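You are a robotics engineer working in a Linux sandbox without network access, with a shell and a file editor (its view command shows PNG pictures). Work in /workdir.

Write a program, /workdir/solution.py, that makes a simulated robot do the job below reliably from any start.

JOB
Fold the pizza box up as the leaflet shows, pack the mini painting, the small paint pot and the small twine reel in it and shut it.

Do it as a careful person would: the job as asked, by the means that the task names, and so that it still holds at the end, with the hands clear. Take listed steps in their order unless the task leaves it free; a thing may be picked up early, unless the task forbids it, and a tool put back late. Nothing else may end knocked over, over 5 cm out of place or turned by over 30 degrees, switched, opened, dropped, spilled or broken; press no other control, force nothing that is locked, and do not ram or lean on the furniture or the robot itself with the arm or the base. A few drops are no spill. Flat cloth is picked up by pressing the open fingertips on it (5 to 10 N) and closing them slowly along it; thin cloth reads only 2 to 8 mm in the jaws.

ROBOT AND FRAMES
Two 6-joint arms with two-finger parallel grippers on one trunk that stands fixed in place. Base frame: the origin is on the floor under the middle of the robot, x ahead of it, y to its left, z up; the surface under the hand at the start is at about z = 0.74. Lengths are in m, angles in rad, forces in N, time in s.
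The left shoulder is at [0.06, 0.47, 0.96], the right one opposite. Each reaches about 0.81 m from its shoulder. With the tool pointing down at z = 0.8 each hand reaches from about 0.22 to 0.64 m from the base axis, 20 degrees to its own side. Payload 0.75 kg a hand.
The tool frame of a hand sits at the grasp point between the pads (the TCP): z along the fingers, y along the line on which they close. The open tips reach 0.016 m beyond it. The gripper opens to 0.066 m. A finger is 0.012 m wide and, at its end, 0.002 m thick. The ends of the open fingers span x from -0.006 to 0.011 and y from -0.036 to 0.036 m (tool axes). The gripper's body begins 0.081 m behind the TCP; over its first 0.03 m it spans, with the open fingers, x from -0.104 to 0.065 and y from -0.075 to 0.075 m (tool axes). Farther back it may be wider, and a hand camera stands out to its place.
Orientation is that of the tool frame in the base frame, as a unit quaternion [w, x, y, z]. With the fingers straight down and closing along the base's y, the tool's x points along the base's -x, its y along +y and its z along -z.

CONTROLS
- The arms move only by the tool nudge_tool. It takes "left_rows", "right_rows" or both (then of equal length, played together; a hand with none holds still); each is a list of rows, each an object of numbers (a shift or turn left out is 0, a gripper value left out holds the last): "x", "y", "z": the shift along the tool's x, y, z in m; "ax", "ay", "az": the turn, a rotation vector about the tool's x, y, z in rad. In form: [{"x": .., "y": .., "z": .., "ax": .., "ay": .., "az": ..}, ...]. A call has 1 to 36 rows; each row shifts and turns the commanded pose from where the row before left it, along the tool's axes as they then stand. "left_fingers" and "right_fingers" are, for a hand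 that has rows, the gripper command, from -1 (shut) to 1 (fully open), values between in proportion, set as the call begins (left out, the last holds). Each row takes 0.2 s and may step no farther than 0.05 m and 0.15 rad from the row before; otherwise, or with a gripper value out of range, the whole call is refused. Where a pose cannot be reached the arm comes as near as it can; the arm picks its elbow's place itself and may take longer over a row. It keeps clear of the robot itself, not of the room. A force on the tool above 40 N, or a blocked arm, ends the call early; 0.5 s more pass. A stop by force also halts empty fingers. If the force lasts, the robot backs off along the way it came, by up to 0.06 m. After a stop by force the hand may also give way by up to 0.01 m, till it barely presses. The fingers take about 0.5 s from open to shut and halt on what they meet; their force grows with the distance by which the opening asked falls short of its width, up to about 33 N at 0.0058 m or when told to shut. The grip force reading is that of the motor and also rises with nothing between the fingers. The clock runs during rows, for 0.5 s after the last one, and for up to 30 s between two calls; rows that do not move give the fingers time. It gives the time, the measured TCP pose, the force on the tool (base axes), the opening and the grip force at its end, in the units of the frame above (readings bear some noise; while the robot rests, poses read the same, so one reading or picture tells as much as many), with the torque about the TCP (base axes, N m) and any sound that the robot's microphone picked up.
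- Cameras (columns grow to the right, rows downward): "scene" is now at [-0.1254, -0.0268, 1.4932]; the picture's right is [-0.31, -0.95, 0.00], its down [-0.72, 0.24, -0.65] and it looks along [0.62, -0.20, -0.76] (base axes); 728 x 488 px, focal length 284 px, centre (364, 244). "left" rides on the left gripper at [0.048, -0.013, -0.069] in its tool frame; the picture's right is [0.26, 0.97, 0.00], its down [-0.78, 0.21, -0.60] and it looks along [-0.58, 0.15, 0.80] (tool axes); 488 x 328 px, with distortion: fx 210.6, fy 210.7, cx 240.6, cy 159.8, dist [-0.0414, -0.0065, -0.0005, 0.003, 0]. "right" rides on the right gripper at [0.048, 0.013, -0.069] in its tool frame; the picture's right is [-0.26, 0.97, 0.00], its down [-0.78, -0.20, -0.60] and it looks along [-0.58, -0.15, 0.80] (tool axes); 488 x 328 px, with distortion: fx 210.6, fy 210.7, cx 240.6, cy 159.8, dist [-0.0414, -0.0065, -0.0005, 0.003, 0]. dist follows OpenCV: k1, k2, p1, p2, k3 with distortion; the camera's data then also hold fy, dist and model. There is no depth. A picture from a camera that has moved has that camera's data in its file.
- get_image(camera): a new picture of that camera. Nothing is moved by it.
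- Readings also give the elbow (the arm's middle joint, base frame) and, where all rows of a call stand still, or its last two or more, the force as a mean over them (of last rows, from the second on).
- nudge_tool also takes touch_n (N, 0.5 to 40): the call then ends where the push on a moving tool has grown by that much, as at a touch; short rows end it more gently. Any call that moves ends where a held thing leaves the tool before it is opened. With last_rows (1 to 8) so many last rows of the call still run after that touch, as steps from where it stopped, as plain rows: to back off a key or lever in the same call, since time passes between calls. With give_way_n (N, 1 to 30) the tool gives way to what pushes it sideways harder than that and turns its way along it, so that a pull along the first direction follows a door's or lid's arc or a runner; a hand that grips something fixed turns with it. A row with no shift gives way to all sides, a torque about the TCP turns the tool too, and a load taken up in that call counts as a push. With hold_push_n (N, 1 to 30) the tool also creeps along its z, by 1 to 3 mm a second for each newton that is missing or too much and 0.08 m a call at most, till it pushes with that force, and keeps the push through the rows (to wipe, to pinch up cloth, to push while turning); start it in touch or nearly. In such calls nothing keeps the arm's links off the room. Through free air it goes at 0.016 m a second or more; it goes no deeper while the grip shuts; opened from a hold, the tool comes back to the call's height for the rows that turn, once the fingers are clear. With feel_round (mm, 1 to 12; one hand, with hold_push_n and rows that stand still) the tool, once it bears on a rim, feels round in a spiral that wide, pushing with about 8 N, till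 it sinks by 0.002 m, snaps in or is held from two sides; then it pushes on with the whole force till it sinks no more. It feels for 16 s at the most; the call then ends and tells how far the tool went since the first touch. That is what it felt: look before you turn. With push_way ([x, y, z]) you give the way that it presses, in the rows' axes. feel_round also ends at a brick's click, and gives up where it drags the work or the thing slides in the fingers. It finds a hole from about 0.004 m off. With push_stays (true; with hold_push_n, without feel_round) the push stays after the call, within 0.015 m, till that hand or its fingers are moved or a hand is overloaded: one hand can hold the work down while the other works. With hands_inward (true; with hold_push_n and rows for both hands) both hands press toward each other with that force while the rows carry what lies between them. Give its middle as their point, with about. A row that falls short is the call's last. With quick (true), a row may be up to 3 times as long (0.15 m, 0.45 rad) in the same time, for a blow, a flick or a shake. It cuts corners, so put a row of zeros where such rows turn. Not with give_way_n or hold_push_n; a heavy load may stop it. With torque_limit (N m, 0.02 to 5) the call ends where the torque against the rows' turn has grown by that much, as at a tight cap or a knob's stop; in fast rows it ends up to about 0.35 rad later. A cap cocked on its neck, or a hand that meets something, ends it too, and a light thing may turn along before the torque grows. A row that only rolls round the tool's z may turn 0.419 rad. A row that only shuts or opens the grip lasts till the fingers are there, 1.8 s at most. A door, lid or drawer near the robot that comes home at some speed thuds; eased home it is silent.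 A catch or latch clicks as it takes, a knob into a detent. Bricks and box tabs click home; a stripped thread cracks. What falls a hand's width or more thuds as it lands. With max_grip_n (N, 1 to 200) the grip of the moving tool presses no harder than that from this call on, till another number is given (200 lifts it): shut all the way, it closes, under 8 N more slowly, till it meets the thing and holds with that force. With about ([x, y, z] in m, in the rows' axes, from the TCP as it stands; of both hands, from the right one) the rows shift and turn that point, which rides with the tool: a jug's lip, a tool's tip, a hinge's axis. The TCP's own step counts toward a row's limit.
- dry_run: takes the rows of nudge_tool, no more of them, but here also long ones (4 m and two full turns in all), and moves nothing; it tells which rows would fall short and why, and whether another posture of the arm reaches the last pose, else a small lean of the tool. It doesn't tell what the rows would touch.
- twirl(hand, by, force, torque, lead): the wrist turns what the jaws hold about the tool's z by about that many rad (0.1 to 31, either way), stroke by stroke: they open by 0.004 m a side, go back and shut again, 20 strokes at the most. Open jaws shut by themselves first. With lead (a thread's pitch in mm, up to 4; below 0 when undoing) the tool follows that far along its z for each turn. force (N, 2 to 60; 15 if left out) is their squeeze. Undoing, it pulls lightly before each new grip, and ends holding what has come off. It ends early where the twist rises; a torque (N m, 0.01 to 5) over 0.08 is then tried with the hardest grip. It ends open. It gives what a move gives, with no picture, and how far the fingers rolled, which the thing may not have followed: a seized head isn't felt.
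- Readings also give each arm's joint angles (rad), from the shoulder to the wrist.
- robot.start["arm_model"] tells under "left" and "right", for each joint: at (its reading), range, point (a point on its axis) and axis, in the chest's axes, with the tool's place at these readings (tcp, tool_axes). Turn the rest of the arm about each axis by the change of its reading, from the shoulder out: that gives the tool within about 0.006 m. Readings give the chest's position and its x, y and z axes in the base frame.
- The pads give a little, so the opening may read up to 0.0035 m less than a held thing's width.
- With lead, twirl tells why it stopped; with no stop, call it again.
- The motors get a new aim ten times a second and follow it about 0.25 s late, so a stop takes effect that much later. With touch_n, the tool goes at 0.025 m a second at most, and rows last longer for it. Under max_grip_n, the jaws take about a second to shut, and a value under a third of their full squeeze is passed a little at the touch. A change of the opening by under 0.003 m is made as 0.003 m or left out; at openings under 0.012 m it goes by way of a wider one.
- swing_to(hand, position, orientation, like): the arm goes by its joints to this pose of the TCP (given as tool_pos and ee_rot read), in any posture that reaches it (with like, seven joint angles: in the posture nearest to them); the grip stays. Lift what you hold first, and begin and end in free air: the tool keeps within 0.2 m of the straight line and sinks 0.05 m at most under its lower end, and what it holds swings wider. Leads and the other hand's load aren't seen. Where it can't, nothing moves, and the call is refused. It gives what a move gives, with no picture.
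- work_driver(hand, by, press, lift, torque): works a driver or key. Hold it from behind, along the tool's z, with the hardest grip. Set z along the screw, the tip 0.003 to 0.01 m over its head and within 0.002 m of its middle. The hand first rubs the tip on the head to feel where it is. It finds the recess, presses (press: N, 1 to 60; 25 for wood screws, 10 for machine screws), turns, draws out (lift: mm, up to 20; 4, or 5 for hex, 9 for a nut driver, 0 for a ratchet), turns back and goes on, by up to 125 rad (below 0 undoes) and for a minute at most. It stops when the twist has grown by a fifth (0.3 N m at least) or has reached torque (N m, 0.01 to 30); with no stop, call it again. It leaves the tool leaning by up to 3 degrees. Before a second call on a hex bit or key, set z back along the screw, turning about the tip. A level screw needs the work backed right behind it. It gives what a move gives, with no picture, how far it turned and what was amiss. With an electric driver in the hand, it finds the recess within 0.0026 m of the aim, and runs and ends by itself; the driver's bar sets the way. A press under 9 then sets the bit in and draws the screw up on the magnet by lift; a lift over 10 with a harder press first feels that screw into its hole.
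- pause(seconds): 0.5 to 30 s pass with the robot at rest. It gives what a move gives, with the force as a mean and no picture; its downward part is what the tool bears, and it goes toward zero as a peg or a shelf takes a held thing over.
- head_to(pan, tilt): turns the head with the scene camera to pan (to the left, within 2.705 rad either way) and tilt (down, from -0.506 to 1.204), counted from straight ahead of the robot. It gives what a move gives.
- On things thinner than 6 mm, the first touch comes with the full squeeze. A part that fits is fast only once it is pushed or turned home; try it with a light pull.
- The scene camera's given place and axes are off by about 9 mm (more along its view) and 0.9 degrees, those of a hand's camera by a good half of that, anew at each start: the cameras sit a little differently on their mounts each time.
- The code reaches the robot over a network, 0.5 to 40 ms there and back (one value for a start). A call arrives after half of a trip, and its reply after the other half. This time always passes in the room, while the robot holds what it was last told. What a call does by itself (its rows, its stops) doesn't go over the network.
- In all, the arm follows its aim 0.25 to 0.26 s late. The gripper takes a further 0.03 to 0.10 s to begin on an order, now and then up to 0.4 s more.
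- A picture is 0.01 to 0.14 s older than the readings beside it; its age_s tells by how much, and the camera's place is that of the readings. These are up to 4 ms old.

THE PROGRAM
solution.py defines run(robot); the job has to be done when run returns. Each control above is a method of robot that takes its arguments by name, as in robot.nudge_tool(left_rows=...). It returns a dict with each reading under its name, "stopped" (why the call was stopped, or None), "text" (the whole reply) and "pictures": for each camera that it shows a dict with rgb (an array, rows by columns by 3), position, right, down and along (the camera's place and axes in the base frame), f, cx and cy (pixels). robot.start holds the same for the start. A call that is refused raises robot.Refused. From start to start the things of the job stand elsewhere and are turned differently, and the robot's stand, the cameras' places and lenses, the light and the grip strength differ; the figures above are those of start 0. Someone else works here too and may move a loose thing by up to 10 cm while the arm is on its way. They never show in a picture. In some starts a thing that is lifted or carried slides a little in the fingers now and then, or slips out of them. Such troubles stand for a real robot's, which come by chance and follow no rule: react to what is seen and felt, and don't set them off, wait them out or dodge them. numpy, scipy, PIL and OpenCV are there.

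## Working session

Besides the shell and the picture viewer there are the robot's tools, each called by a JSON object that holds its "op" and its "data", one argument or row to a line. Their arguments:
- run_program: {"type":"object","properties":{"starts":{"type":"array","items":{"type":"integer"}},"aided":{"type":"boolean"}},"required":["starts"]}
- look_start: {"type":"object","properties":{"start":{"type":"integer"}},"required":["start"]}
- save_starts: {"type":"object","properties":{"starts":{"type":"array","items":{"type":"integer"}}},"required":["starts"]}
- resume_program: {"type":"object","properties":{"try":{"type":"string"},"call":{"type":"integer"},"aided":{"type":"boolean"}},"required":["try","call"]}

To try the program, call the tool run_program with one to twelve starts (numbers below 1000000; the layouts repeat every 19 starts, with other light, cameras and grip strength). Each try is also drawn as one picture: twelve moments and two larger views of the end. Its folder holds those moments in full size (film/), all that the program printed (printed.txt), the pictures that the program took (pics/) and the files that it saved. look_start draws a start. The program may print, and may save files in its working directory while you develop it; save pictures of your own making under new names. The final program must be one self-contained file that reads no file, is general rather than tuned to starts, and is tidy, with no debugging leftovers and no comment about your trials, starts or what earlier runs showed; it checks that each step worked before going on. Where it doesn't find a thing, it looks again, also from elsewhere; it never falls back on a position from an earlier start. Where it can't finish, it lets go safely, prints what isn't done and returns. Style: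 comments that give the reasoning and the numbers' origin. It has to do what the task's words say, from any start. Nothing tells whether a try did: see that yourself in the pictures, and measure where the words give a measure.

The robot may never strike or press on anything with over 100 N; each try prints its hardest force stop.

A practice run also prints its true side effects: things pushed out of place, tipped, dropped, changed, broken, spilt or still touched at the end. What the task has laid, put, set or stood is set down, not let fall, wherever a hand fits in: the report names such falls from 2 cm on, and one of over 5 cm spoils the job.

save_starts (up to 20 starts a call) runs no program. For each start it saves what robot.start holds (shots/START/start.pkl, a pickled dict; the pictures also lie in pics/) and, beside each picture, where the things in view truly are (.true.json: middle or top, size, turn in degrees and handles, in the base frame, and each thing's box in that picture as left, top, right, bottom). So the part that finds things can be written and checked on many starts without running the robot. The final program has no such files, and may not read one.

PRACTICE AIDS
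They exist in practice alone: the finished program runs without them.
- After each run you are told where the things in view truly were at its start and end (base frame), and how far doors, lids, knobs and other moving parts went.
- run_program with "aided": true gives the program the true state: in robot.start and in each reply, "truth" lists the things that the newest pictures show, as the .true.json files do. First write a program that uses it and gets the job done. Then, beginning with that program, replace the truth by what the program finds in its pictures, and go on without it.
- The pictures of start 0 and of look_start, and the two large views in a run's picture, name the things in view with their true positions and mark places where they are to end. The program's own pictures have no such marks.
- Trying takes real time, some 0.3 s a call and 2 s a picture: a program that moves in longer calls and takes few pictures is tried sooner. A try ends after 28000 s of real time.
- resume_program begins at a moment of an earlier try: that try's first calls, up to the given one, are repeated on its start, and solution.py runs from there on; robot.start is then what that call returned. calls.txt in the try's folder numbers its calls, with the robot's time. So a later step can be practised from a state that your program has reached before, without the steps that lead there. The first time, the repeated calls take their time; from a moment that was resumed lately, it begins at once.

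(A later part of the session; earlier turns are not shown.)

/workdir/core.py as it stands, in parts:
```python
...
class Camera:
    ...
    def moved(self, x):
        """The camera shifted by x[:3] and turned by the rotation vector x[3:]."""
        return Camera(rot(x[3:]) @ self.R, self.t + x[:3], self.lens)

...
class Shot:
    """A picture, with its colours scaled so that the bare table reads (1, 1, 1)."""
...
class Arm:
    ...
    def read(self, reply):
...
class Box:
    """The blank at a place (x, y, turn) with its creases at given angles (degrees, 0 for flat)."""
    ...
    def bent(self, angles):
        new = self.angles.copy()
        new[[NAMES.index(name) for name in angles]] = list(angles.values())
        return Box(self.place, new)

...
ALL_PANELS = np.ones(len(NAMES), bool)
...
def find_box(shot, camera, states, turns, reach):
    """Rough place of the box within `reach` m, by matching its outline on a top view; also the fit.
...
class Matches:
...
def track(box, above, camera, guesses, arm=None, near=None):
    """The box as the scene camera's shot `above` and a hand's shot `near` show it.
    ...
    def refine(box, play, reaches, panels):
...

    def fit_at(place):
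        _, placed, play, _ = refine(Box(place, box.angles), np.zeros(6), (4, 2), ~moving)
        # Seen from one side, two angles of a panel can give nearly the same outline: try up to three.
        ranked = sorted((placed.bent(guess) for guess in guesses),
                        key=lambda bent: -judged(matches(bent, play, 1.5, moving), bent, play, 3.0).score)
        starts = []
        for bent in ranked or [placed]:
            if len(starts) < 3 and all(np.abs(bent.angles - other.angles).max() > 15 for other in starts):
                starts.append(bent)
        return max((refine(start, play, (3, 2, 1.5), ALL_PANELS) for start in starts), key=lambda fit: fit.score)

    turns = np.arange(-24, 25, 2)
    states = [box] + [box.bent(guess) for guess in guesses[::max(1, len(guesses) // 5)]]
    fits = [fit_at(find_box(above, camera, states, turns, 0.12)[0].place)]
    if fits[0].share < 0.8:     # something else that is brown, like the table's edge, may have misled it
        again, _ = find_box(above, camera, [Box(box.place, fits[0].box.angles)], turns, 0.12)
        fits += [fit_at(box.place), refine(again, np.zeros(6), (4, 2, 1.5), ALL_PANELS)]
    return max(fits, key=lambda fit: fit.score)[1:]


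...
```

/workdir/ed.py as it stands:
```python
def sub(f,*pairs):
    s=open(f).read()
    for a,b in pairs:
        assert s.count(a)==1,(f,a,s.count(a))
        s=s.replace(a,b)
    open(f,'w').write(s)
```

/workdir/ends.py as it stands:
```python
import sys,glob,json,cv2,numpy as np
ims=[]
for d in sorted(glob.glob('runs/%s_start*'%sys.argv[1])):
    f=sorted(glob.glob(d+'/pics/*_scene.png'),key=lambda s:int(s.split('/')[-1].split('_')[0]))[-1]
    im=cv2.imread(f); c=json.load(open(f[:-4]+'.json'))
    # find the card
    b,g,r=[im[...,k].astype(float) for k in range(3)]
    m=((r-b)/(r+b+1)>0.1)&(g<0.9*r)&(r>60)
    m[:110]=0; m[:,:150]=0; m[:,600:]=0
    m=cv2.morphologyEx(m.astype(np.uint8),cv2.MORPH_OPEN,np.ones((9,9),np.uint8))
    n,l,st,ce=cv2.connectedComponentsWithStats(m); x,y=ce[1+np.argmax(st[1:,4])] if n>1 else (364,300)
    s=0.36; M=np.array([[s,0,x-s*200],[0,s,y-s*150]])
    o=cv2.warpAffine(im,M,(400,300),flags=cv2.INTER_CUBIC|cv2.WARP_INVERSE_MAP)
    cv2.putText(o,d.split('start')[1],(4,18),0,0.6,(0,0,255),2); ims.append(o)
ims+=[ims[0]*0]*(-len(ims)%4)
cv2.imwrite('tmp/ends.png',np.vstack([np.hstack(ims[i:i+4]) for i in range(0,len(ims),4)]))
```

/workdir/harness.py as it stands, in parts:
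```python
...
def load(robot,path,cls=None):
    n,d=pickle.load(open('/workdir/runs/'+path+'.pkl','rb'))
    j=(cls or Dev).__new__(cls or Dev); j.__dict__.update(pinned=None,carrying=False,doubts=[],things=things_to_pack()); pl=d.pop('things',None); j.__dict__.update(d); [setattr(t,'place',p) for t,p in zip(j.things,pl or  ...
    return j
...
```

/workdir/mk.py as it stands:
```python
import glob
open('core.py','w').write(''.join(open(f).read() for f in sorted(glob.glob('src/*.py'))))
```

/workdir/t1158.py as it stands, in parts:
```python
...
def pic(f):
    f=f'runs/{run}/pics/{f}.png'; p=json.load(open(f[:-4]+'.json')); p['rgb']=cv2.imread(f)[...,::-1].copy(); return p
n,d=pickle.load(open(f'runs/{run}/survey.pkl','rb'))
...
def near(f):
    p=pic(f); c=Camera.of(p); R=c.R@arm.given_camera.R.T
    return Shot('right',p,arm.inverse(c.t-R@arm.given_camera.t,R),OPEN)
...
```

View /workdir/tmp/a.png

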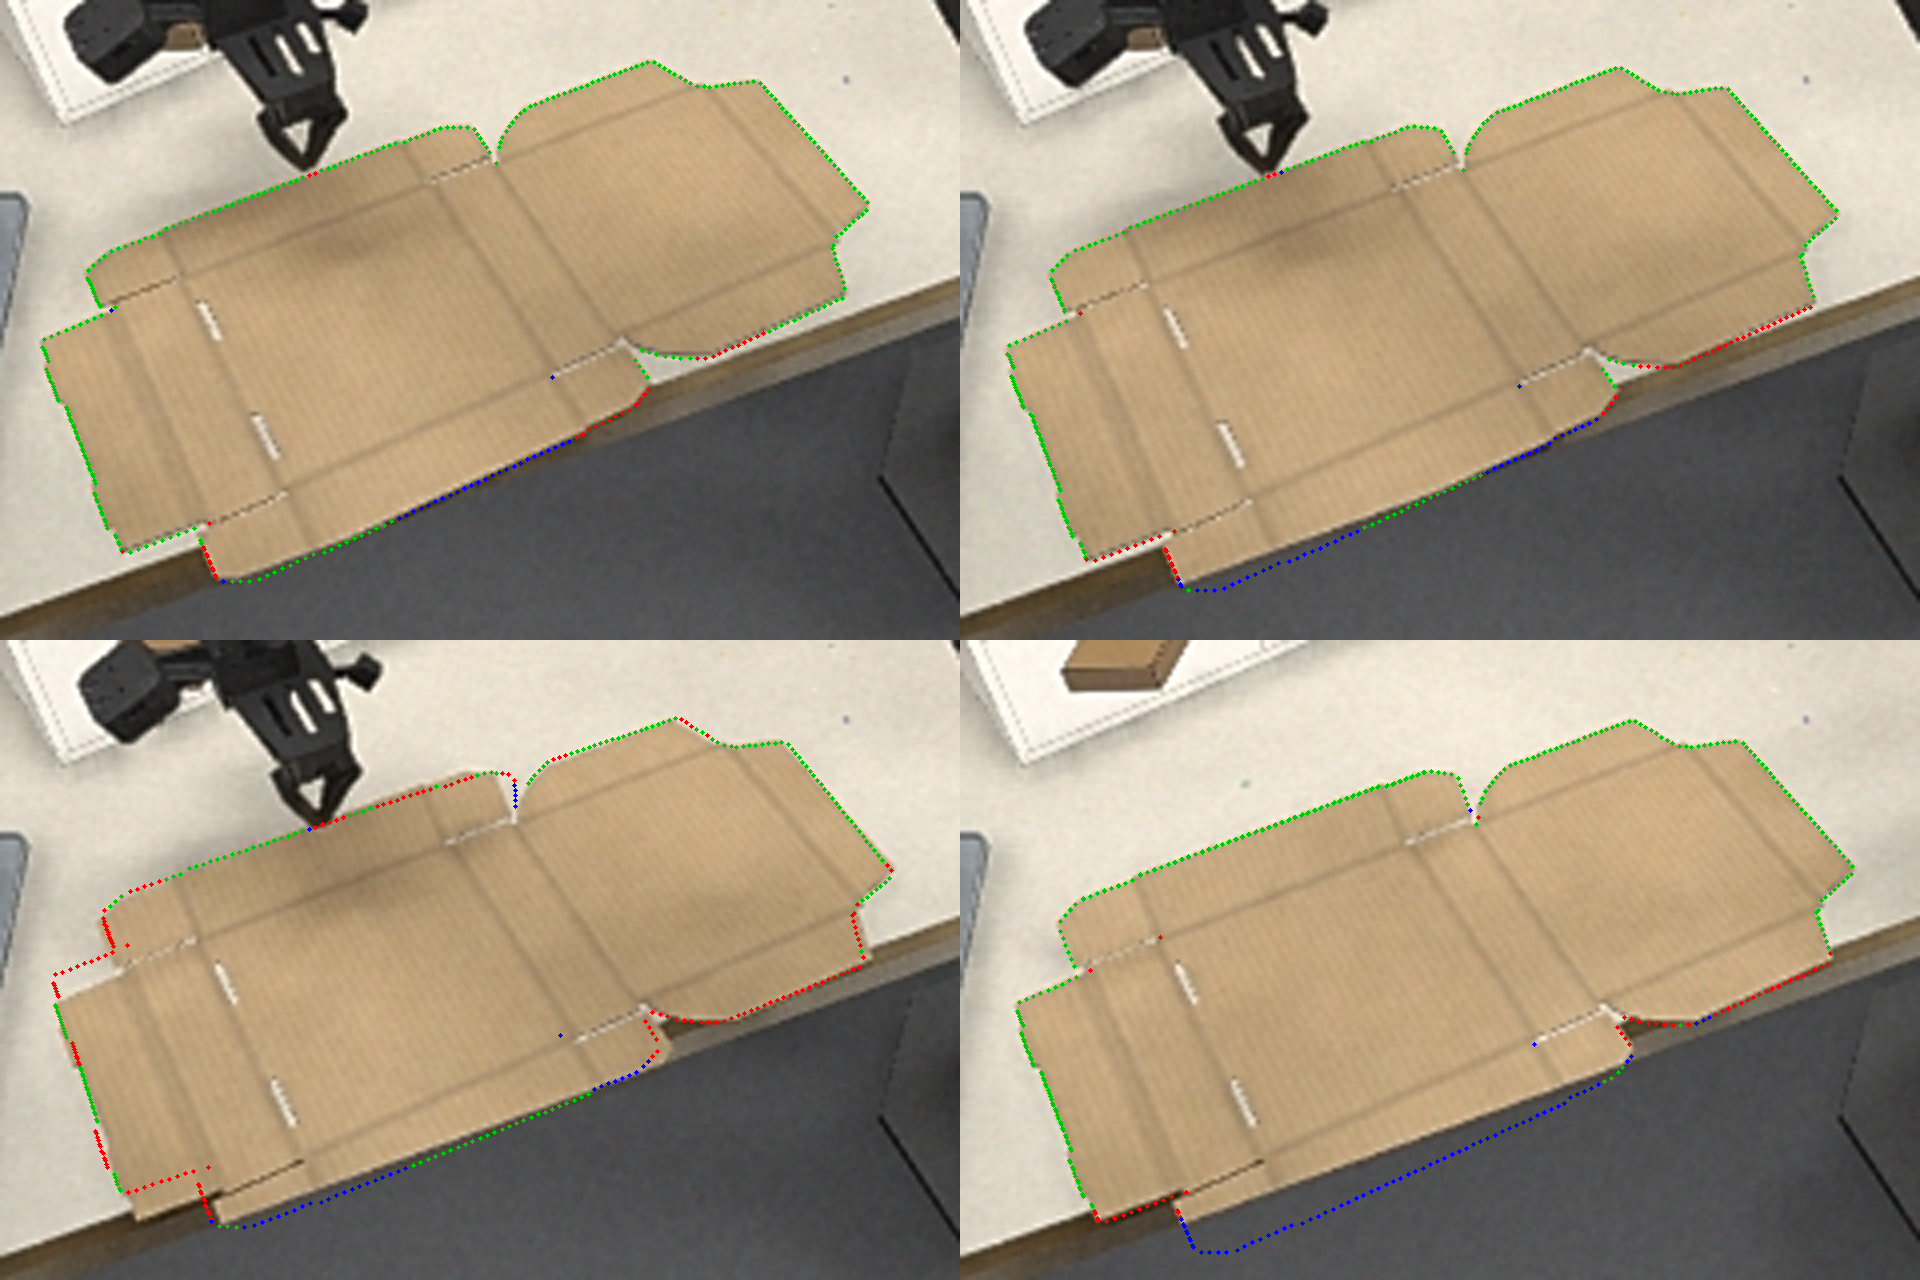

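```bash
cd /workdir && cat src/a_base.py | sed -n 1,245p
```

```text
"""Folds a pizza box from its flat blank as the leaflet shows, packs three things in it and shuts it.

The blank is known as a set of hinged panels. Before any work the errors of the cameras and of the
joint readings are measured on it. Every fold is then made with poses in the box's own frame, the
panels' angles are measured on new pictures, and what fell short is done again."""

import collections
import contextlib
import itertools
import re

import cv2
import numpy as np
from scipy.ndimage import map_coordinates
from scipy.spatial.transform import Rotation

MM = 0.001
TABLE = 0.74                    # height of the table top (given)
CARD = 0.003                    # thickness of the card
HANDS = ("left", "right")
UP = np.array([0.0, 0.0, 1.0])


class Stuck(Exception):
    """A step could not be done; the message says which."""


class Stopped(Exception):
    """A move ended early or could not be made."""


class Slipped(Stopped):
    """A move ended early because something left the jaws; the argument is the rest of the move."""


# ---------------------------------------------------------------- geometry

def unit(v):
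    v = np.asarray(v, float)
    return v / (np.linalg.norm(v, axis=-1, keepdims=True) + 1e-12)


def rot(v):
    """Rotation matrix of a rotation vector."""
    return cv2.Rodrigues(np.array(v, float))[0]


def rotvec(R):
    return Rotation.from_matrix(R).as_rotvec()


def turn_in_plane(a, i, j):
    """Rotation matrices, one for each angle in a, that turn axis i toward axis j."""
    R = np.zeros(np.shape(a) + (3, 3))
    R[..., 3 - i - j, 3 - i - j] = 1
    R[..., i, i] = R[..., j, j] = np.cos(a)
    R[..., j, i] = np.sin(a)
    R[..., i, j] = -np.sin(a)
    return R


def rot_z(a):
    return turn_in_plane(a, 0, 1)


def rot_y(a):
    return turn_in_plane(a, 2, 0)


def wrap(a):
    return (a + np.pi) % (2 * np.pi) - np.pi


def sind(a):
    return np.sin(np.radians(a))


def cosd(a):
    return np.cos(np.radians(a))


def tool_axes(along, closing):
    """Orientation of a tool whose fingers point `along` and close on `closing`."""
    z = unit(along)
    y = unit(closing - z * np.dot(closing, z))
    return np.column_stack([np.cross(y, z), y, z])


DOWN = tool_axes(-UP, np.array([0.0, 1.0, 0.0]))


# ---------------------------------------------------------------- cameras

class Camera:
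    """Pinhole camera with lens distortion; R's columns are right, down and along."""

    def __init__(self, R, t, lens):
        self.R, self.t, self.lens = R, t, lens

    @staticmethod
    def of(picture):
        axes = np.array([picture["right"], picture["down"], picture["along"]], float).T
        u, _, vt = np.linalg.svd(axes)
        lens = (picture["f"], picture.get("fy", picture["f"]), picture["cx"], picture["cy"],
                *picture.get("dist", np.zeros(5)))
        return Camera(u @ vt, np.array(picture["position"], float), lens)

    def moved(self, x):
        """The camera shifted by x[:3] and turned by the rotation vector x[3:]."""
        return Camera(rot(x[3:]) @ self.R, self.t + x[:3], self.lens)

    def carried(self, p, R):
        """The camera, given in a frame, as seen from outside that frame (p, R)."""
        return Camera(R @ self.R, p + R @ self.t, self.lens)

    def depth(self, points):
        return (points - self.t) @ self.R[:, 2]

    def project(self, points):
        fx, fy, cx, cy, k1, k2, p1, p2, k3 = self.lens
        q = (np.asarray(points, float) - self.t) @ self.R
        z = np.maximum(q[..., 2], 1e-3)
        x, y = q[..., 0] / z, q[..., 1] / z
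        r2 = np.minimum(x * x + y * y, 3.0)     # beyond this the lens polynomial folds back
        g = 1 + r2 * (k1 + r2 * (k2 + r2 * k3))
        return np.stack([fx * (x * g + 2 * p1 * x * y + p2 * (r2 + 2 * x * x)) + cx,
                         fy * (y * g + 2 * p2 * x * y + p1 * (r2 + 2 * y * y)) + cy], -1)

    def rays(self, pixels):
        fx, fy, cx, cy = self.lens[:4]
        K = np.array([[fx, 0, cx], [0, fy, cy], [0, 0, 1.0]])
        pixels = np.asarray(pixels, float).reshape(-1, 1, 2)
        xy = cv2.undistortPoints(pixels, K, np.array(self.lens[4:], float))[:, 0]
        return np.column_stack([xy, np.ones(len(xy))]) @ self.R.T

    def on_level(self, pixels, z):
        """Where the pixels' rays meet the level plane at height z."""
        d = self.rays(pixels)
        return self.t + d * ((z - self.t[2]) / np.minimum(d[:, 2], -1e-3))[:, None]


def level_view(image, camera, xs, ys, z):
    """The picture resampled on the grid xs (rows) by ys (columns) at height z; NaN off the picture."""
    X, Y = np.meshgrid(xs, ys, indexing="ij")
    at = camera.project(np.stack([X, Y, np.full_like(X, z)], -1)).astype(np.float32)
    return cv2.remap(image.astype(np.float32), at[..., 0], at[..., 1], cv2.INTER_LINEAR,
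                     borderMode=cv2.BORDER_CONSTANT, borderValue=(np.nan,) * 3)


def profiles(image, at, tangent, normal, steps):
    """Image values across edges: one row an edge point, averaged over 3 px along the edge."""
    xy = at[:, None] + normal[:, None] * steps[None, :, None]
    return sum(map_coordinates(image, [xy[..., 1] + k * tangent[:, 1:], xy[..., 0] + k * tangent[:, :1]],
                               order=1, mode="nearest") for k in (-1, 0, 1)) / 3


def peaks(score, steps):
    """Place (to a fraction of a step) and height of each row's highest true peak."""
    inner = score[:, 1:-1]
    is_peak = (inner >= score[:, :-2]) & (inner >= score[:, 2:]) & (score[:, :-2] > 0) & (score[:, 2:] > 0)
    heights = np.where(is_peak, inner, 0)
    i = heights.argmax(1) + 1
    rows = np.arange(len(i))
    a, b, c = score[rows, i - 1], score[rows, i], score[rows, i + 1]
    fraction = np.clip(0.5 * (a - c) / np.minimum(a - 2 * b + c, -1e-9), -1, 1)
    return steps[i] + fraction * (steps[1] - steps[0]), heights[rows, i - 1]


def robust_fit(residuals, start, scale, steps):
    """Gauss-Newton steps with Cauchy weights. residuals(x) gives (measurements, priors)."""
    x = np.array(start, float)
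    for _ in range(steps):
        r, prior = residuals(x)
        weights = np.r_[1 / np.sqrt(1 + (r / scale) ** 2), np.ones(len(prior))]
        now = np.r_[r, prior]
        J = np.column_stack([np.concatenate(residuals(x + d)) - now for d in np.eye(len(x)) * 1e-5]) / 1e-5
        step = np.linalg.lstsq(J * weights[:, None], -now * weights, rcond=None)[0]
        x += step
        if np.abs(step).max() < 2e-5:
            break
    return x


class Shot:
    """A picture, with its colours scaled so that the bare table reads (1, 1, 1)."""

    def __init__(self, name, picture, joints=None, width=None):
        self.name, self.joints, self.width = name, joints, width
        self.given = Camera.of(picture)
        raw = np.asarray(picture["rgb"], np.float32)
        self.rgb = raw / self.table_colour(raw)
        smooth = cv2.GaussianBlur(self.rgb, (0, 0), 0.65)
        self.light = smooth.mean(-1)    # table 1, card 0.8 and less in shade, robot under 0.4
        self.tint = tint_of(smooth)     # card 0.15 to 0.25, table and robot 0, tray -0.08

    def table_colour(self, raw):
        # Of the bright pixels that look onto the work area, the table's are the least brown
        # ones but for the bluish tray, which is darker.
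        rows, cols = np.mgrid[2:raw.shape[0]:6, 2:raw.shape[1]:6].reshape(2, -1)
        spots = self.given.on_level(np.column_stack([cols, rows]), TABLE)
        seen = raw[rows, cols]
        near = (spots[:, 0] > 0.15) & (spots[:, 0] < 0.75) & (np.abs(spots[:, 1] + 0.1) < 0.6)
        seen = seen[near] if near.sum() > 100 else seen
        seen = seen[seen.mean(1) > 0.7 * np.percentile(seen.mean(1), 90)]
        brown = np.log((seen[:, 0] + 1) / (seen[:, 2] + 1))
        return np.median(seen[brown < np.percentile(brown, 10) + 0.12], 0) + 1

    def shows(self, pixels, margin=4):
        rows, cols = self.light.shape
        return ((pixels > margin) & (pixels < np.array([cols, rows]) - 1 - margin)).all(-1)


def tint_of(rgb):
    """How much redder than blue a colour is, whatever the light on it."""
    return (rgb[..., 0] - rgb[..., 2]) / (rgb[..., 0] + rgb[..., 2] + 0.1)


def best_match(votes, xs, ys, shapes):
    """Slides each of shapes {turn: square array} over a top view. Best (x, y, turn) and its score."""
    best = (None, -np.inf)
    for turn, shape in shapes.items():
        score = cv2.filter2D(votes.astype(np.float32), -1, shape.astype(np.float32),
                             borderType=cv2.BORDER_CONSTANT) / shape[shape > 0].sum()
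        i, j = np.unravel_index(score.argmax(), score.shape)
        if score[i, j] > best[1]:
            best = (np.array([xs[i], ys[j], turn]), float(score[i, j]))
    return best


def drawn(polygons, cell, half):
    """The polygons (m, about the middle) filled in on a square top view of 2 half + 1 cells."""
    shape = np.zeros((2 * half + 1,) * 2, np.uint8)
    for corners in polygons:
        corners = np.round((corners[:, 1::-1] / cell + half) * 16).astype(np.int32)
        cv2.fillPoly(shape, [corners], 1, shift=4)
    return shape


def disc(cells):
    return cv2.getStructuringElement(cv2.MORPH_ELLIPSE, (2 * cells + 1,) * 2)


def ringed(shape, cells):
    """1 on the shape and -1 on a ring round it."""
    return 2.0 * shape - cv2.dilate(shape, disc(cells))
```

```bash
cd /workdir && cat > t1158b.py <<'E'
exec(open('t1158.py').read().split("G=[")[0])
name='far side'; ears=['far front ear','far back ear']
G=[{name: a, **dict.fromkeys(ears, b)} for a in range(0, 118, 3) for b in ((0, -10, -20) if a > 65 and ears else (0,))]
box=Box([0.368,-0.16,0.09])
for s,h in (('082','083'),('101','102'),('106',None),('107',None),('108',None),('113',None)):
    above=Shot('scene',pic(s+'_scene')); cam=above.given.moved(d['scene_error'])
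    nr=h and near(h+'_right')
    states=[box]+[box.bent(g) for g in G[::len(G)//5]]
    r,fit=find_box(above,cam,states,np.arange(-24,25,2),0.12)
    r1,fit1=find_box(above,cam,[box],np.arange(-24,25,2),0.12)
    b,play,share=track(box,above,cam,G,arm if h else None,nr)
    print(s,'rough',r.place,fit,'single',r1.place,fit1,'->',b.place,b['far side'],share)
    if share>0.6: box=b
E
python3 t1158b.py; ls runs/*/look_*.pkl | wc -l; ls *.py
```

```text
082 rough [ 0.36 -0.16  0.09] 1.133817427385892 single [ 0.364 -0.16   0.09 ] 1.1916461916461916 -> [ 0.361 -0.161  0.085] 10.953850296592972 0.8554964539007093
101 rough [ 0.345 -0.165  0.085] 1.0938144329896908 single [ 0.353 -0.165  0.05 ] 1.1431980906921242 -> [ 0.345 -0.164  0.083] 29.661567995770948 0.8607863974495218
106 rough [ 0.353 -0.164  0.048] 1.0975609756097562 single [ 0.345 -0.164  0.083] 1.1998426435877263 -> [ 0.346 -0.164  0.083] 51.701499330673144 0.8261446582614467
107 rough [ 0.354 -0.164  0.048] 1.0965447154471544 single [ 0.346 -0.164  0.083] 1.2090483619344774 -> [ 0.346 -0.164  0.081] 26.06659522260357 0.8152909336941813
108 rough [ 0.346 -0.164  0.081] 1.1006160164271048 single [ 0.346 -0.164  0.081] 1.2116149562450278 -> [ 0.345 -0.165  0.084] 38.230280092702785 0.851366742596811
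113 rough [ 0.361 -0.165  0.014] 1.0953846153846154 single [ 0.345 -0.165  0.084] 1.204241948153967 -> [ 0.345 -0.165  0.084] 39.881982322438034 0.8509423186750429
3539
bl.py
bl2.py
core.py
dev.py
drop.py
ed.py
ends.py
harness.py
mk.py
mont.py
ops.py
ov.py
ra.py
rebuild.py
rig.py
rl.py
solution.py
st.py
steps.py
strip.py
t1.py
t10.py
t11.py
t1158.py
t1158b.py
t12.py
t13.py
t14.py
t15.py
t16.py
t17.py
t18.py
t19.py
t2.py
t20.py
t3.py
t4.py
t5.py
t6.py
t7.py
t8.py
t9.py
t_find.py
t_h.py
t_leaf.py
t_tr.py
tg.py
tk.py
tr.py
why.py
```

```bash
cd /workdir && nproc && cat > t1158c.py <<'E'
import os; os.environ['OMP_NUM_THREADS']='1'; os.environ['OPENBLAS_NUM_THREADS']='1'
exec(open('t1158.py').read().split("G=[")[0])
import multiprocessing as mp,time
cv2.setNumThreads(1)
name='far side'; ears=['far front ear','far back ear']
G=[{name: a, **dict.fromkeys(ears, b)} for a in range(0, 118, 3) for b in ((0, -10, -20) if a > 65 and ears else (0,))]
rng=np.random.default_rng(0)
jobs=[(s,h,np.array([0.361,-0.161,0.085])+rng.normal(size=3)*[0.002,0.002,0.01],a) for s,h in (('101','102'),('106',None),('109',None),('113',None)) for a in (0,2,5,8,11,11,0,3)]
def f(j):
    s,h,pl,a=j; t=time.process_time()
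    above=Shot('scene',pic(s+'_scene')); cam=above.given.moved(d['scene_error']); nr=h and near(h+'_right')
    b,play,share=track(Box(pl).bent({name:a}),above,cam,G,arm if h else None,nr)
    return s,a,b.place,round(b[name]),round(share,2),round(time.process_time()-t,1)
with mp.Pool() as p:
    for r in p.map(f,jobs): print(*r)
E
time python3 t1158c.py
```

```text
2
101 0 [ 0.345 -0.164  0.083] 30 0.86 0.7
101 2 [ 0.345 -0.164  0.083] 30 0.86 0.7
101 5 [ 0.359 -0.163  0.036] 83 0.48 1.3
101 8 [ 0.359 -0.163  0.038] 82 0.49 1.3
101 11 [ 0.345 -0.164  0.083] 30 0.86 0.7
101 11 [ 0.345 -0.164  0.083] 30 0.86 0.7
101 0 [ 0.359 -0.163  0.036] 83 0.48 1.3
101 3 [ 0.345 -0.164  0.083] 30 0.86 0.7
106 0 [ 0.345 -0.164  0.083] 33 0.85 0.5
106 2 [ 0.359 -0.164  0.038] -1 0.6 0.9
106 5 [ 0.349 -0.164  0.072] 17 0.73 0.9
106 8 [ 0.359 -0.163  0.037] -1 0.59 0.9
106 11 [ 0.345 -0.165  0.084] 40 0.85 0.5
106 11 [ 0.345 -0.164  0.083] 33 0.85 0.5
106 0 [ 0.359 -0.163  0.036] -1 0.59 0.9
106 3 [ 0.345 -0.164  0.083] 33 0.85 0.5
109 0 [ 0.36  -0.163  0.035] -2 0.58 0.9
109 2 [ 0.345 -0.164  0.083] 33 0.86 0.5
109 5 [ 0.359 -0.164  0.039] -1 0.6 0.9
109 8 [ 0.345 -0.164  0.083] 33 0.86 0.5
109 11 [ 0.345 -0.164  0.083] 33 0.86 0.5
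109 11 [ 0.345 -0.164  0.084] 38 0.85 0.5
109 0 [ 0.345 -0.164  0.084] 40 0.85 0.5
109 3 [ 0.345 -0.164  0.084] 40 0.85 0.5
113 0 [ 0.345 -0.165  0.084] 40 0.85 0.5
113 2 [ 0.345 -0.165  0.084] 40 0.85 0.5
113 5 [ 0.36  -0.163  0.035] -2 0.58 0.8
113 8 [ 0.345 -0.165  0.084] 38 0.85 0.5
113 11 [ 0.345 -0.165  0.084] 40 0.85 0.5
113 11 [ 0.345 -0.165  0.084] 40 0.85 0.5
113 0 [ 0.345 -0.165  0.084] 40 0.85 0.5
113 3 [ 0.359 -0.163  0.038] -1 0.59 0.9
real	0m11.621s
user	0m21.609s
sys	0m0.285s
```

```bash
cd /workdir && cat t_tr.py | head -50; cat ed.py; python3 - <<'E'
import glob,pickle,numpy as np,sys
sys.path.insert(0,'/workdir')
import core
L=sorted(glob.glob('runs/*/look_*.pkl'),key=lambda f:int(f.split('/')[1].split('_')[0]))
out=[]
for f in L[-2200:]:
    try: d=pickle.load(open(f,'rb'))
    except Exception as e: continue
    out.append((f,d['out'][3],d['truth'][0] is not None))
s=np.array([o[1] for o in out]); print(len(out),out[0][0],np.histogram(s,[0,0.5,0.6,0.65,0.7,0.75,0.8,0.85,0.9,1])[0], sum(o[2] for o in out))
pickle.dump(out,open('tmp/looks.pkl','wb'))
E
```

```text
import sys,glob,json,pickle,cv2,numpy as np
import core
from core import *
np.set_printoptions(precision=1,suppress=True,linewidth=200)
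run='129_start570'
def pic(f):
    p=json.load(open(f[:-4]+'.json')); p['rgb']=cv2.imread(f)[...,::-1].copy(); return p
_,d=pickle.load(open(f'runs/{run}/survey.pkl','rb'))
G=[int(l.split()[0]) for l in open(f'runs/{run}/calls.txt') if 'get_image' in l]
F=[f for f in sorted(glob.glob(f'runs/{run}/pics/*.png'),key=lambda f:int(f.split('/')[-1].split('_')[0])) if int(f.split('/')[-1].split('_')[0])]
P=dict(zip(G,F)); arm=d['arms']['right']
def near(n):
    p=pic(P[n]); c=Camera.of(p); R=c.R@arm.given_camera.R.T
    return Shot('right',p,arm.inverse(c.t-R@arm.given_camera.t,R),OPEN)
def above(n):
    s=Shot('scene',pic(P[n])); return s,s.given.moved(d['scene_error'])
EARS={s+e:90 for s in('far','near') for e in(' front ear',' back ear')}
B0={'far side':89,'near side':89,**EARS,'front':90,'top':81,'inner':98}
if __name__=='__main__':
    box=Box([.401,-.103,np.radians(-27)]).bent(B0)
    prev=520
    for n in [n for n in G if 520<=n<int(sys.argv[1]) and 'scene' in P[n]]:
        has=n+1 in P and 'right' in P[n+1]
        g=[{'far wing':a} for a in range(0,118,3)] if n-prev>12 else []
        prev=n
        box,play,share=track(box,*above(n),g,arm if has else None,near(n+1) if has else None)
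        print(n,has,bool(g),box.place*[1e3,1e3,57.3],'fW %.1f'%box['far wing'],'share %.2f'%share,play*1e3)
def sub(f,*pairs):
    s=open(f).read()
    for a,b in pairs:
        assert s.count(a)==1,(f,a,s.count(a))
        s=s.replace(a,b)
    open(f,'w').write(s)
2200 runs/101_start1/look_0189.pkl [  14    3    1    5    8   42  132  451 1544] 2200
```

```bash
cd /workdir && cp core.py old/core_151.py && python3 - <<'E'
from ed import sub
sub('src/c_box.py',
("""    def fit_at(place):
        _, placed, play, _ = refine(Box(place, box.angles), np.zeros(6), (4, 2), ~moving)
""","""    def settled(place):
        return refine(Box(place, box.angles), np.zeros(6), (4, 2), ~moving)

    def fit_at(place):
        _, placed, play, _ = settled(place)
"""),
("""    turns = np.arange(-24, 25, 2)
""","""    def best(fits):
        return max(fits, key=lambda fit: fit.score)

    turns = np.arange(-24, 25, 2)
"""),
("""        return max((refine(start, play, (3, 2, 1.5), ALL_PANELS) for start in starts), key=lambda fit: fit.score)
""","""        return best(refine(start, play, (3, 2, 1.5), ALL_PANELS) for start in starts)
"""),
("""    fits = [fit_at(find_box(above, camera, states, turns, 0.12)[0].place)]
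    if fits[0].share < 0.8:     # something else that is brown, like the table's edge, may have misled it
        again, _ = find_box(above, camera, [Box(box.place, fits[0].box.angles)], turns, 0.12)
        fits += [fit_at(box.place), refine(again, np.zeros(6), (4, 2, 1.5), ALL_PANELS)]
    return max(fits, key=lambda fit: fit.score)[1:]
""","""    fit = fit_at(find_box(above, camera, states, turns, 0.12)[0].place)
    if fit.share < 0.8:     # something else that is brown, like the table's edge, may have misled it
        again, _ = find_box(above, camera, [Box(box.place, fit.box.angles)], turns, 0.12)
        fit = best([fit, fit_at(box.place), refine(again, np.zeros(6), (4, 2, 1.5), ALL_PANELS)])
    if fit.share < 0.8:     # a fit finds edges within 4 px, or 12 mm: start it that far off on all sides
        around = fit.box.place + np.array(list(itertools.product((-1, 0, 1), repeat=3))) * (0.012, 0.012, 0.04)
        fit = best([fit, fit_at(best(map(settled, around)).box.place)])
    return fit[1:]
"""))
E
python3 mk.py && time python3 t1158c.py
```

```text
101 0 [ 0.345 -0.164  0.083] 30 0.86 0.8
101 2 [ 0.345 -0.164  0.083] 30 0.86 0.8
101 5 [ 0.345 -0.164  0.083] 30 0.86 3.0
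101 8 [ 0.345 -0.164  0.083] 30 0.86 2.6
101 11 [ 0.345 -0.164  0.083] 30 0.86 0.7
101 11 [ 0.345 -0.164  0.083] 30 0.86 0.7
101 0 [ 0.345 -0.164  0.083] 30 0.86 2.8
101 3 [ 0.345 -0.164  0.083] 30 0.86 0.7
106 0 [ 0.345 -0.164  0.083] 33 0.85 0.5
106 2 [ 0.345 -0.164  0.083] 33 0.85 1.7
106 5 [ 0.345 -0.164  0.083] 33 0.85 1.7
106 8 [ 0.345 -0.164  0.083] 33 0.85 1.8
106 11 [ 0.345 -0.165  0.084] 40 0.85 0.5
106 11 [ 0.345 -0.164  0.083] 33 0.85 0.5
106 0 [ 0.345 -0.164  0.083] 33 0.85 1.7
106 3 [ 0.345 -0.164  0.083] 33 0.85 0.5
109 0 [ 0.345 -0.164  0.084] 38 0.85 1.7
109 2 [ 0.345 -0.164  0.083] 33 0.86 0.5
109 5 [ 0.345 -0.164  0.084] 38 0.85 1.8
109 8 [ 0.345 -0.164  0.083] 33 0.86 0.5
109 11 [ 0.345 -0.164  0.083] 33 0.86 0.5
109 11 [ 0.345 -0.164  0.084] 38 0.85 0.5
109 0 [ 0.345 -0.164  0.084] 40 0.85 0.5
109 3 [ 0.345 -0.164  0.084] 40 0.85 0.5
113 0 [ 0.345 -0.165  0.084] 40 0.85 0.6
113 2 [ 0.345 -0.165  0.084] 40 0.85 0.5
113 5 [ 0.345 -0.165  0.084] 40 0.85 1.8
113 8 [ 0.345 -0.165  0.084] 38 0.85 0.5
113 11 [ 0.345 -0.165  0.084] 40 0.85 0.5
113 11 [ 0.345 -0.165  0.084] 40 0.85 0.5
113 0 [ 0.345 -0.165  0.084] 40 0.85 0.5
113 3 [ 0.345 -0.165  0.084] 40 0.85 1.7
real	0m18.888s
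user	0m34.614s
sys	0m0.324s
```

```bash
cd /workdir && cat > t_reg.py <<'E'
import os; os.environ['OMP_NUM_THREADS']='1'; os.environ['OPENBLAS_NUM_THREADS']='1'
import sys,pickle,numpy as np,cv2,multiprocessing as mp,importlib.util
import core
from core import *
cv2.setNumThreads(1)
sp=importlib.util.spec_from_file_location('oldcore','old/core_151.py'); old=importlib.util.module_from_spec(sp); sp.loader.exec_module(old)
np.set_printoptions(precision=1,suppress=True,linewidth=200)
L=[f for f,s,_ in pickle.load(open('tmp/looks.pkl','rb')) if s<0.81]
def f(path):
    d=pickle.load(open(path,'rb'))
    above=Shot('scene',d['above']); cam=above.given.moved(d['err']); arm=d['arm']
    near=arm and Shot(arm.name,*d['near'])
    try: r=[t(Box(*d['box']),above,cam,d['guesses'],arm,near) for t in (old.track,core.track)]
    except Exception as e: return path+' '+repr(e)
    tp,ta=d['truth']
    def err(b): 
        k=max(ta,key=lambda k:abs(b[k]-ta[k]))
        return '%s %s %+.0f'%((b.place-tp)*[1e3,1e3,57.3],k,b[k]-ta[k])
    if np.abs(r[0][0].place-r[1][0].place).max()>0.001 or np.abs(r[0][0].angles-r[1][0].angles).max()>3:
        return '%s | old %.2f %s | new %.2f %s'%(path[5:],r[0][2],err(r[0][0]),r[1][2],err(r[1][0]))
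with mp.Pool() as p:
    R=p.map(f,L)
print(len(L)); print('\n'.join(r for r in R if r))
E
time python3 t_reg.py; python3 ends.py 151
```

```text
86
101_start0/look_0890.pkl | old 0.32 [ -9.8 -30.7  -0.8] back +8 | new 0.81 [ 0.   0.4 -1. ] far back ear +4
101_start0/look_1052.pkl | old 0.47 [ 2.  -5.  -0.7] lid -23 | new 0.46 [ 3.  -0.3 -0.8] lid -19
101_start0/look_1053.pkl | old 0.51 [ 2.1 -4.  -0.8] lid -22 | new 0.52 [ 2.9 -0.9 -0.8] lid -19
111_start17/look_1072.pkl | old 0.71 [2.6 1.2 0.5] front +13 | new 0.72 [2.6 1.2 0.5] front +10
140_start961/look_0926.pkl | old 0.02 [ 397.8 -405.2 -105.5] far back ear +4 | new 0.03 [ 464.8 -432.9 -123.3] far back ear +4
140_start961/look_0928.pkl | old 0.01 [ 394.1 -400.6 -109.6] far back ear +4 | new 0.01 [ 426.6 -423.  -113.6] far back ear +4
140_start961/look_0917.pkl | old 0.02 [ 405.9 -399.1 -109.7] far back ear +4 | new 0.01 [ 428.9 -424.7 -117.9] far back ear +4
140_start961/look_0916.pkl | old 0.02 [ 404.3 -402.7 -107.7] far back ear +4 | new 0.02 [ 406.  -429.4 -105.9] far back ear +4
140_start961/look_0924.pkl | old 0.02 [ 398.7 -410.  -110.2] far back ear +4 | new 0.02 [ 416.  -431.6 -120.9] far back ear +4
140_start961/look_0925.pkl | old 0.02 [ 396.7 -399.1 -110.5] far back ear +4 | new 0.02 [ 402.  -412.1 -110.4] far back ear +4
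140_start961/look_0929.pkl | old 0.01 [ 394.9 -399.6 -110.2] far back ear +4 | new 0.03 [ 436.4 -431.  -117.5] far back ear +4
140_start961/look_0914.pkl | old 0.28 [ 47.2 -68.7  -2.2] far back ear +4 | new 0.38 [ 47.5 -40.2  -1.6] near wing -5
140_start961/look_0927.pkl | old 0.02 [ 395.9 -400.6 -109.8] far back ear +4 | new 0.01 [ 422.6 -431.9 -119.5] far back ear +4
real	2m9.442s
user	4m12.091s
sys	0m0.313s
```

View /workdir/tmp/ends.png

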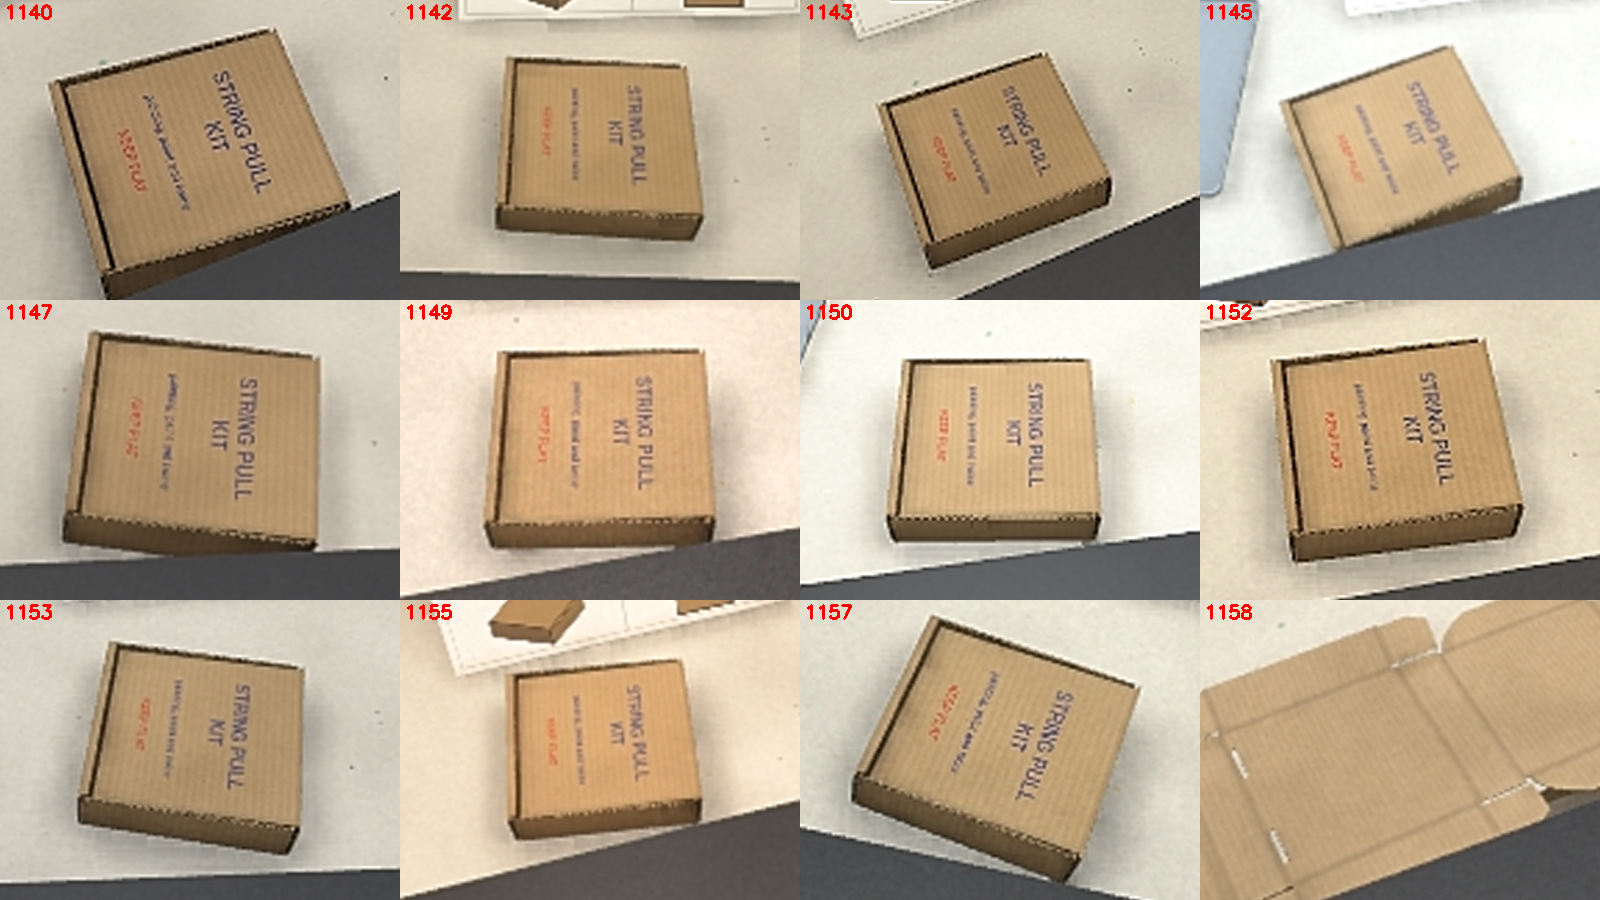

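```bash
cd /workdir && grep -n "" runs/140_start961/log.txt | tail -42 | cut -c1-200; python3 - <<'E'
import pickle,cv2,numpy as np
from core import *
ims=[]
for f in ('140_start961/look_0914','140_start961/look_0916','101_start0/look_1052','101_start0/look_0890'):
    d=pickle.load(open('runs/%s.pkl'%f,'rb')); print(f,d['box'][0],d['truth'][0],d['guesses'][:1],np.round(d['box'][1]),{k:round(v) for k,v in d['truth'][1].items()})
    ims.append(d['above']['rgb'][...,::-1])
cv2.imwrite('tmp/a.png',np.vstack([np.hstack(ims[:2]),np.hstack(ims[2:])]))
E
```

```text
14:[864] find pot scene [424. 103.   0.] err [6. 0.]
15:[865] find reel scene [347.  96.   0.] err [ 7. -1.]
16:[865] plan mini painting take turn 7 lean 16 put turn -90 lean 16
17:[868] find painting left [514. 112.   4.] err [6. 2.] turn 0
18:[870] find painting left [514. 112.   4.] err [6. 2.] turn 0
19:[875] DROP painting at [79.3 30.3 76.8]
20:[878] dropped fS=89 nS=89 fFE=90 nFE=90 fBE=92 nBE=90 F=90 T=82 I=97 B=31 L=8 fW=93 nW=93 P=61 [314. -65.   4.]
21:    {'painting': ([0.373, -0.045, 0.751], 0)}
22:[878] let go mini painting fallen True tumbled False w 0.0 at [79.6 30.7 75.8] F [-2.6, 5.1, -0.4]
23:   resync l [-3. -1. -3.]
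24:[883] look -  | at [319. -64.   4.] err [-0.8  1.2 -0.6] play 0 share 0.92 0.3s
25:[884] find painting scene [378. -45. -83.] err [5. 0.] turn -0
26:[885] find pot scene [425. 103.   0.] err [7. 0.]
27:[886] find reel scene [347.  97.   0.] err [7. 0.]
28:[886] plan mini painting take turn -83 lean 16 put turn -90 lean 16
29:[889] find painting left [378. -44. -83.] err [5. 1.] turn -0
30:[891] find painting left [380. -48. -82.] err [5. 1.] turn 1
31:[894] let go mini painting fallen True tumbled False w 64.9 at [85.9  7.3 45. ] F [-1.0, 7.6, 21.6]
32:   resync l [-1.  0. -3.]
33:[899] look -  | at [316. -75.   0.] err [-0.5  0.8 -0.4] play 0 share 0.93 0.3s
34:[900] find painting scene [382. -61. -90.] err [6. 0.] turn 0
35:[901] find pot scene [424. 103.   0.] err [ 6. -0.]
36:[902] find reel scene [347.  97.   0.] err [7. 0.]
37:[902] plan mini painting take turn -90 lean 32 put turn -90 lean 32
38:[905] find painting left [382. -59. -89.] err [6. 2.] turn 1
39:[907] find painting left [382. -60. -89.] err [6. 1.] turn 1
40:[914] look l  | at [ 314. -172.   -2.] err [ 41.6 -68.9  -2.6] play 0 share 0.28 0.7s
41:[916] look -  | at [682.  29. -20.] err [ 398.7 -403.  -108.1] play 0 share 0.02 0.5s
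42:[917] look -  | at [684.  33. -22.] err [ 400.3 -399.4 -110.1] play 0 share 0.02 0.5s
43:[917] let go mini painting fallen True tumbled False w 52.3 at [-39.  575.1 278.4] F [5.9, 0.9, -0.2]
44:Trouble with the packing: the box is not as it should look
45:   resync l [ 2. -2. -1.]
46:[924] look -  | at [688.  21. -21.] err [ 393.1 -410.2 -110.7] play 0 share 0.02 0.5s
47:[925] look -  | at [686.  32. -21.] err [ 391.  -399.4 -110.9] play 0 share 0.02 0.5s
48:[926] look -  | at [687.  26. -17.] err [ 392.2 -405.4 -105.9] play 0 share 0.02 0.5s
49:Trouble with the packing: the box is not as it should look
50:[927] look -  | at [685.  30. -21.] err [ 390.2 -400.9 -110.2] play 0 share 0.02 0.4s
51:[928] look -  | at [683.  30. -21.] err [ 388.5 -400.8 -110. ] play 0 share 0.01 0.5s
52:[929] look -  | at [684.  31. -21.] err [ 389.3 -399.8 -110.6] play 0 share 0.01 0.5s
53:Trouble with the packing: the box is not as it should look
54:UNDONE ['the packing', 'shutting the lid']
55:[930] end fS=90 nS=91 fFE=90 nFE=90 fBE=92 nBE=90 F=90 T=82 I=97 B=30 L=7 fW=93 nW=93 P=61 [289. 431.  89.]
140_start961/look_0914 [ 0.31608777 -0.07497136  0.000904  ] [ 0.267 -0.103  0.   ] [] [ 0. 90. 82. 97. 30.  6. 60. 89. 89. 90. 90. 96. 90. 96. 90.] {'far side': 90, 'near side': 91, 'far front ear': 90, 'near front ear': 90, 'far back ear': 92, 'near back ear': 90, 'front': 89, 'top': 82, 'inner': 97, 'back': 29, 'lid': 7, 'far wing': 93, 'near wing': 93, 'flap': 61}
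140_start961/look_0916 [ 0.31608777 -0.07497136  0.000904  ] [0.278      0.432      1.53588974] [] [ 0. 90. 82. 97. 30.  6. 60. 89. 89. 90. 90. 96. 90. 96. 90.] {'far side': 89, 'near side': 91, 'far front ear': 90, 'near front ear': 90, 'far back ear': 92, 'near back ear': 90, 'front': 90, 'top': 82, 'inner': 97, 'back': 29, 'lid': 7, 'far wing': 93, 'near wing': 93, 'flap': 61}
101_start0/look_1052 [ 0.32843455 -0.18028457 -0.22784838] [ 0.327      -0.173      -0.20943951] () [ 0. 90. 81. 98. 90. 70. 49. 89. 89. 90. 90. 97. 92. 91. 83.] {'far side': 89, 'near side': 89, 'far front ear': 90, 'near front ear': 90, 'far back ear': 89, 'near back ear': 89, 'front': 90, 'top': 82, 'inner': 97, 'back': 87, 'lid': 92, 'far wing': 90, 'near wing': 86, 'flap': 51}
101_start0/look_0890 [ 0.31213549 -0.0685858  -0.13459119] [ 0.322      -0.155      -0.29670597] () [ 0. 90. 81. 98. 35.  7. 50. 89. 89. 90. 90. 96. 92. 93. 83.] {'far side': 89, 'near side': 89, 'far front ear': 90, 'near front ear': 90, 'far back ear': 93, 'near back ear': 92, 'front': 90, 'top': 82, 'inner': 98, 'back': 33, 'lid': 8, 'far wing': 90, 'near wing': 86, 'flap': 51}
```

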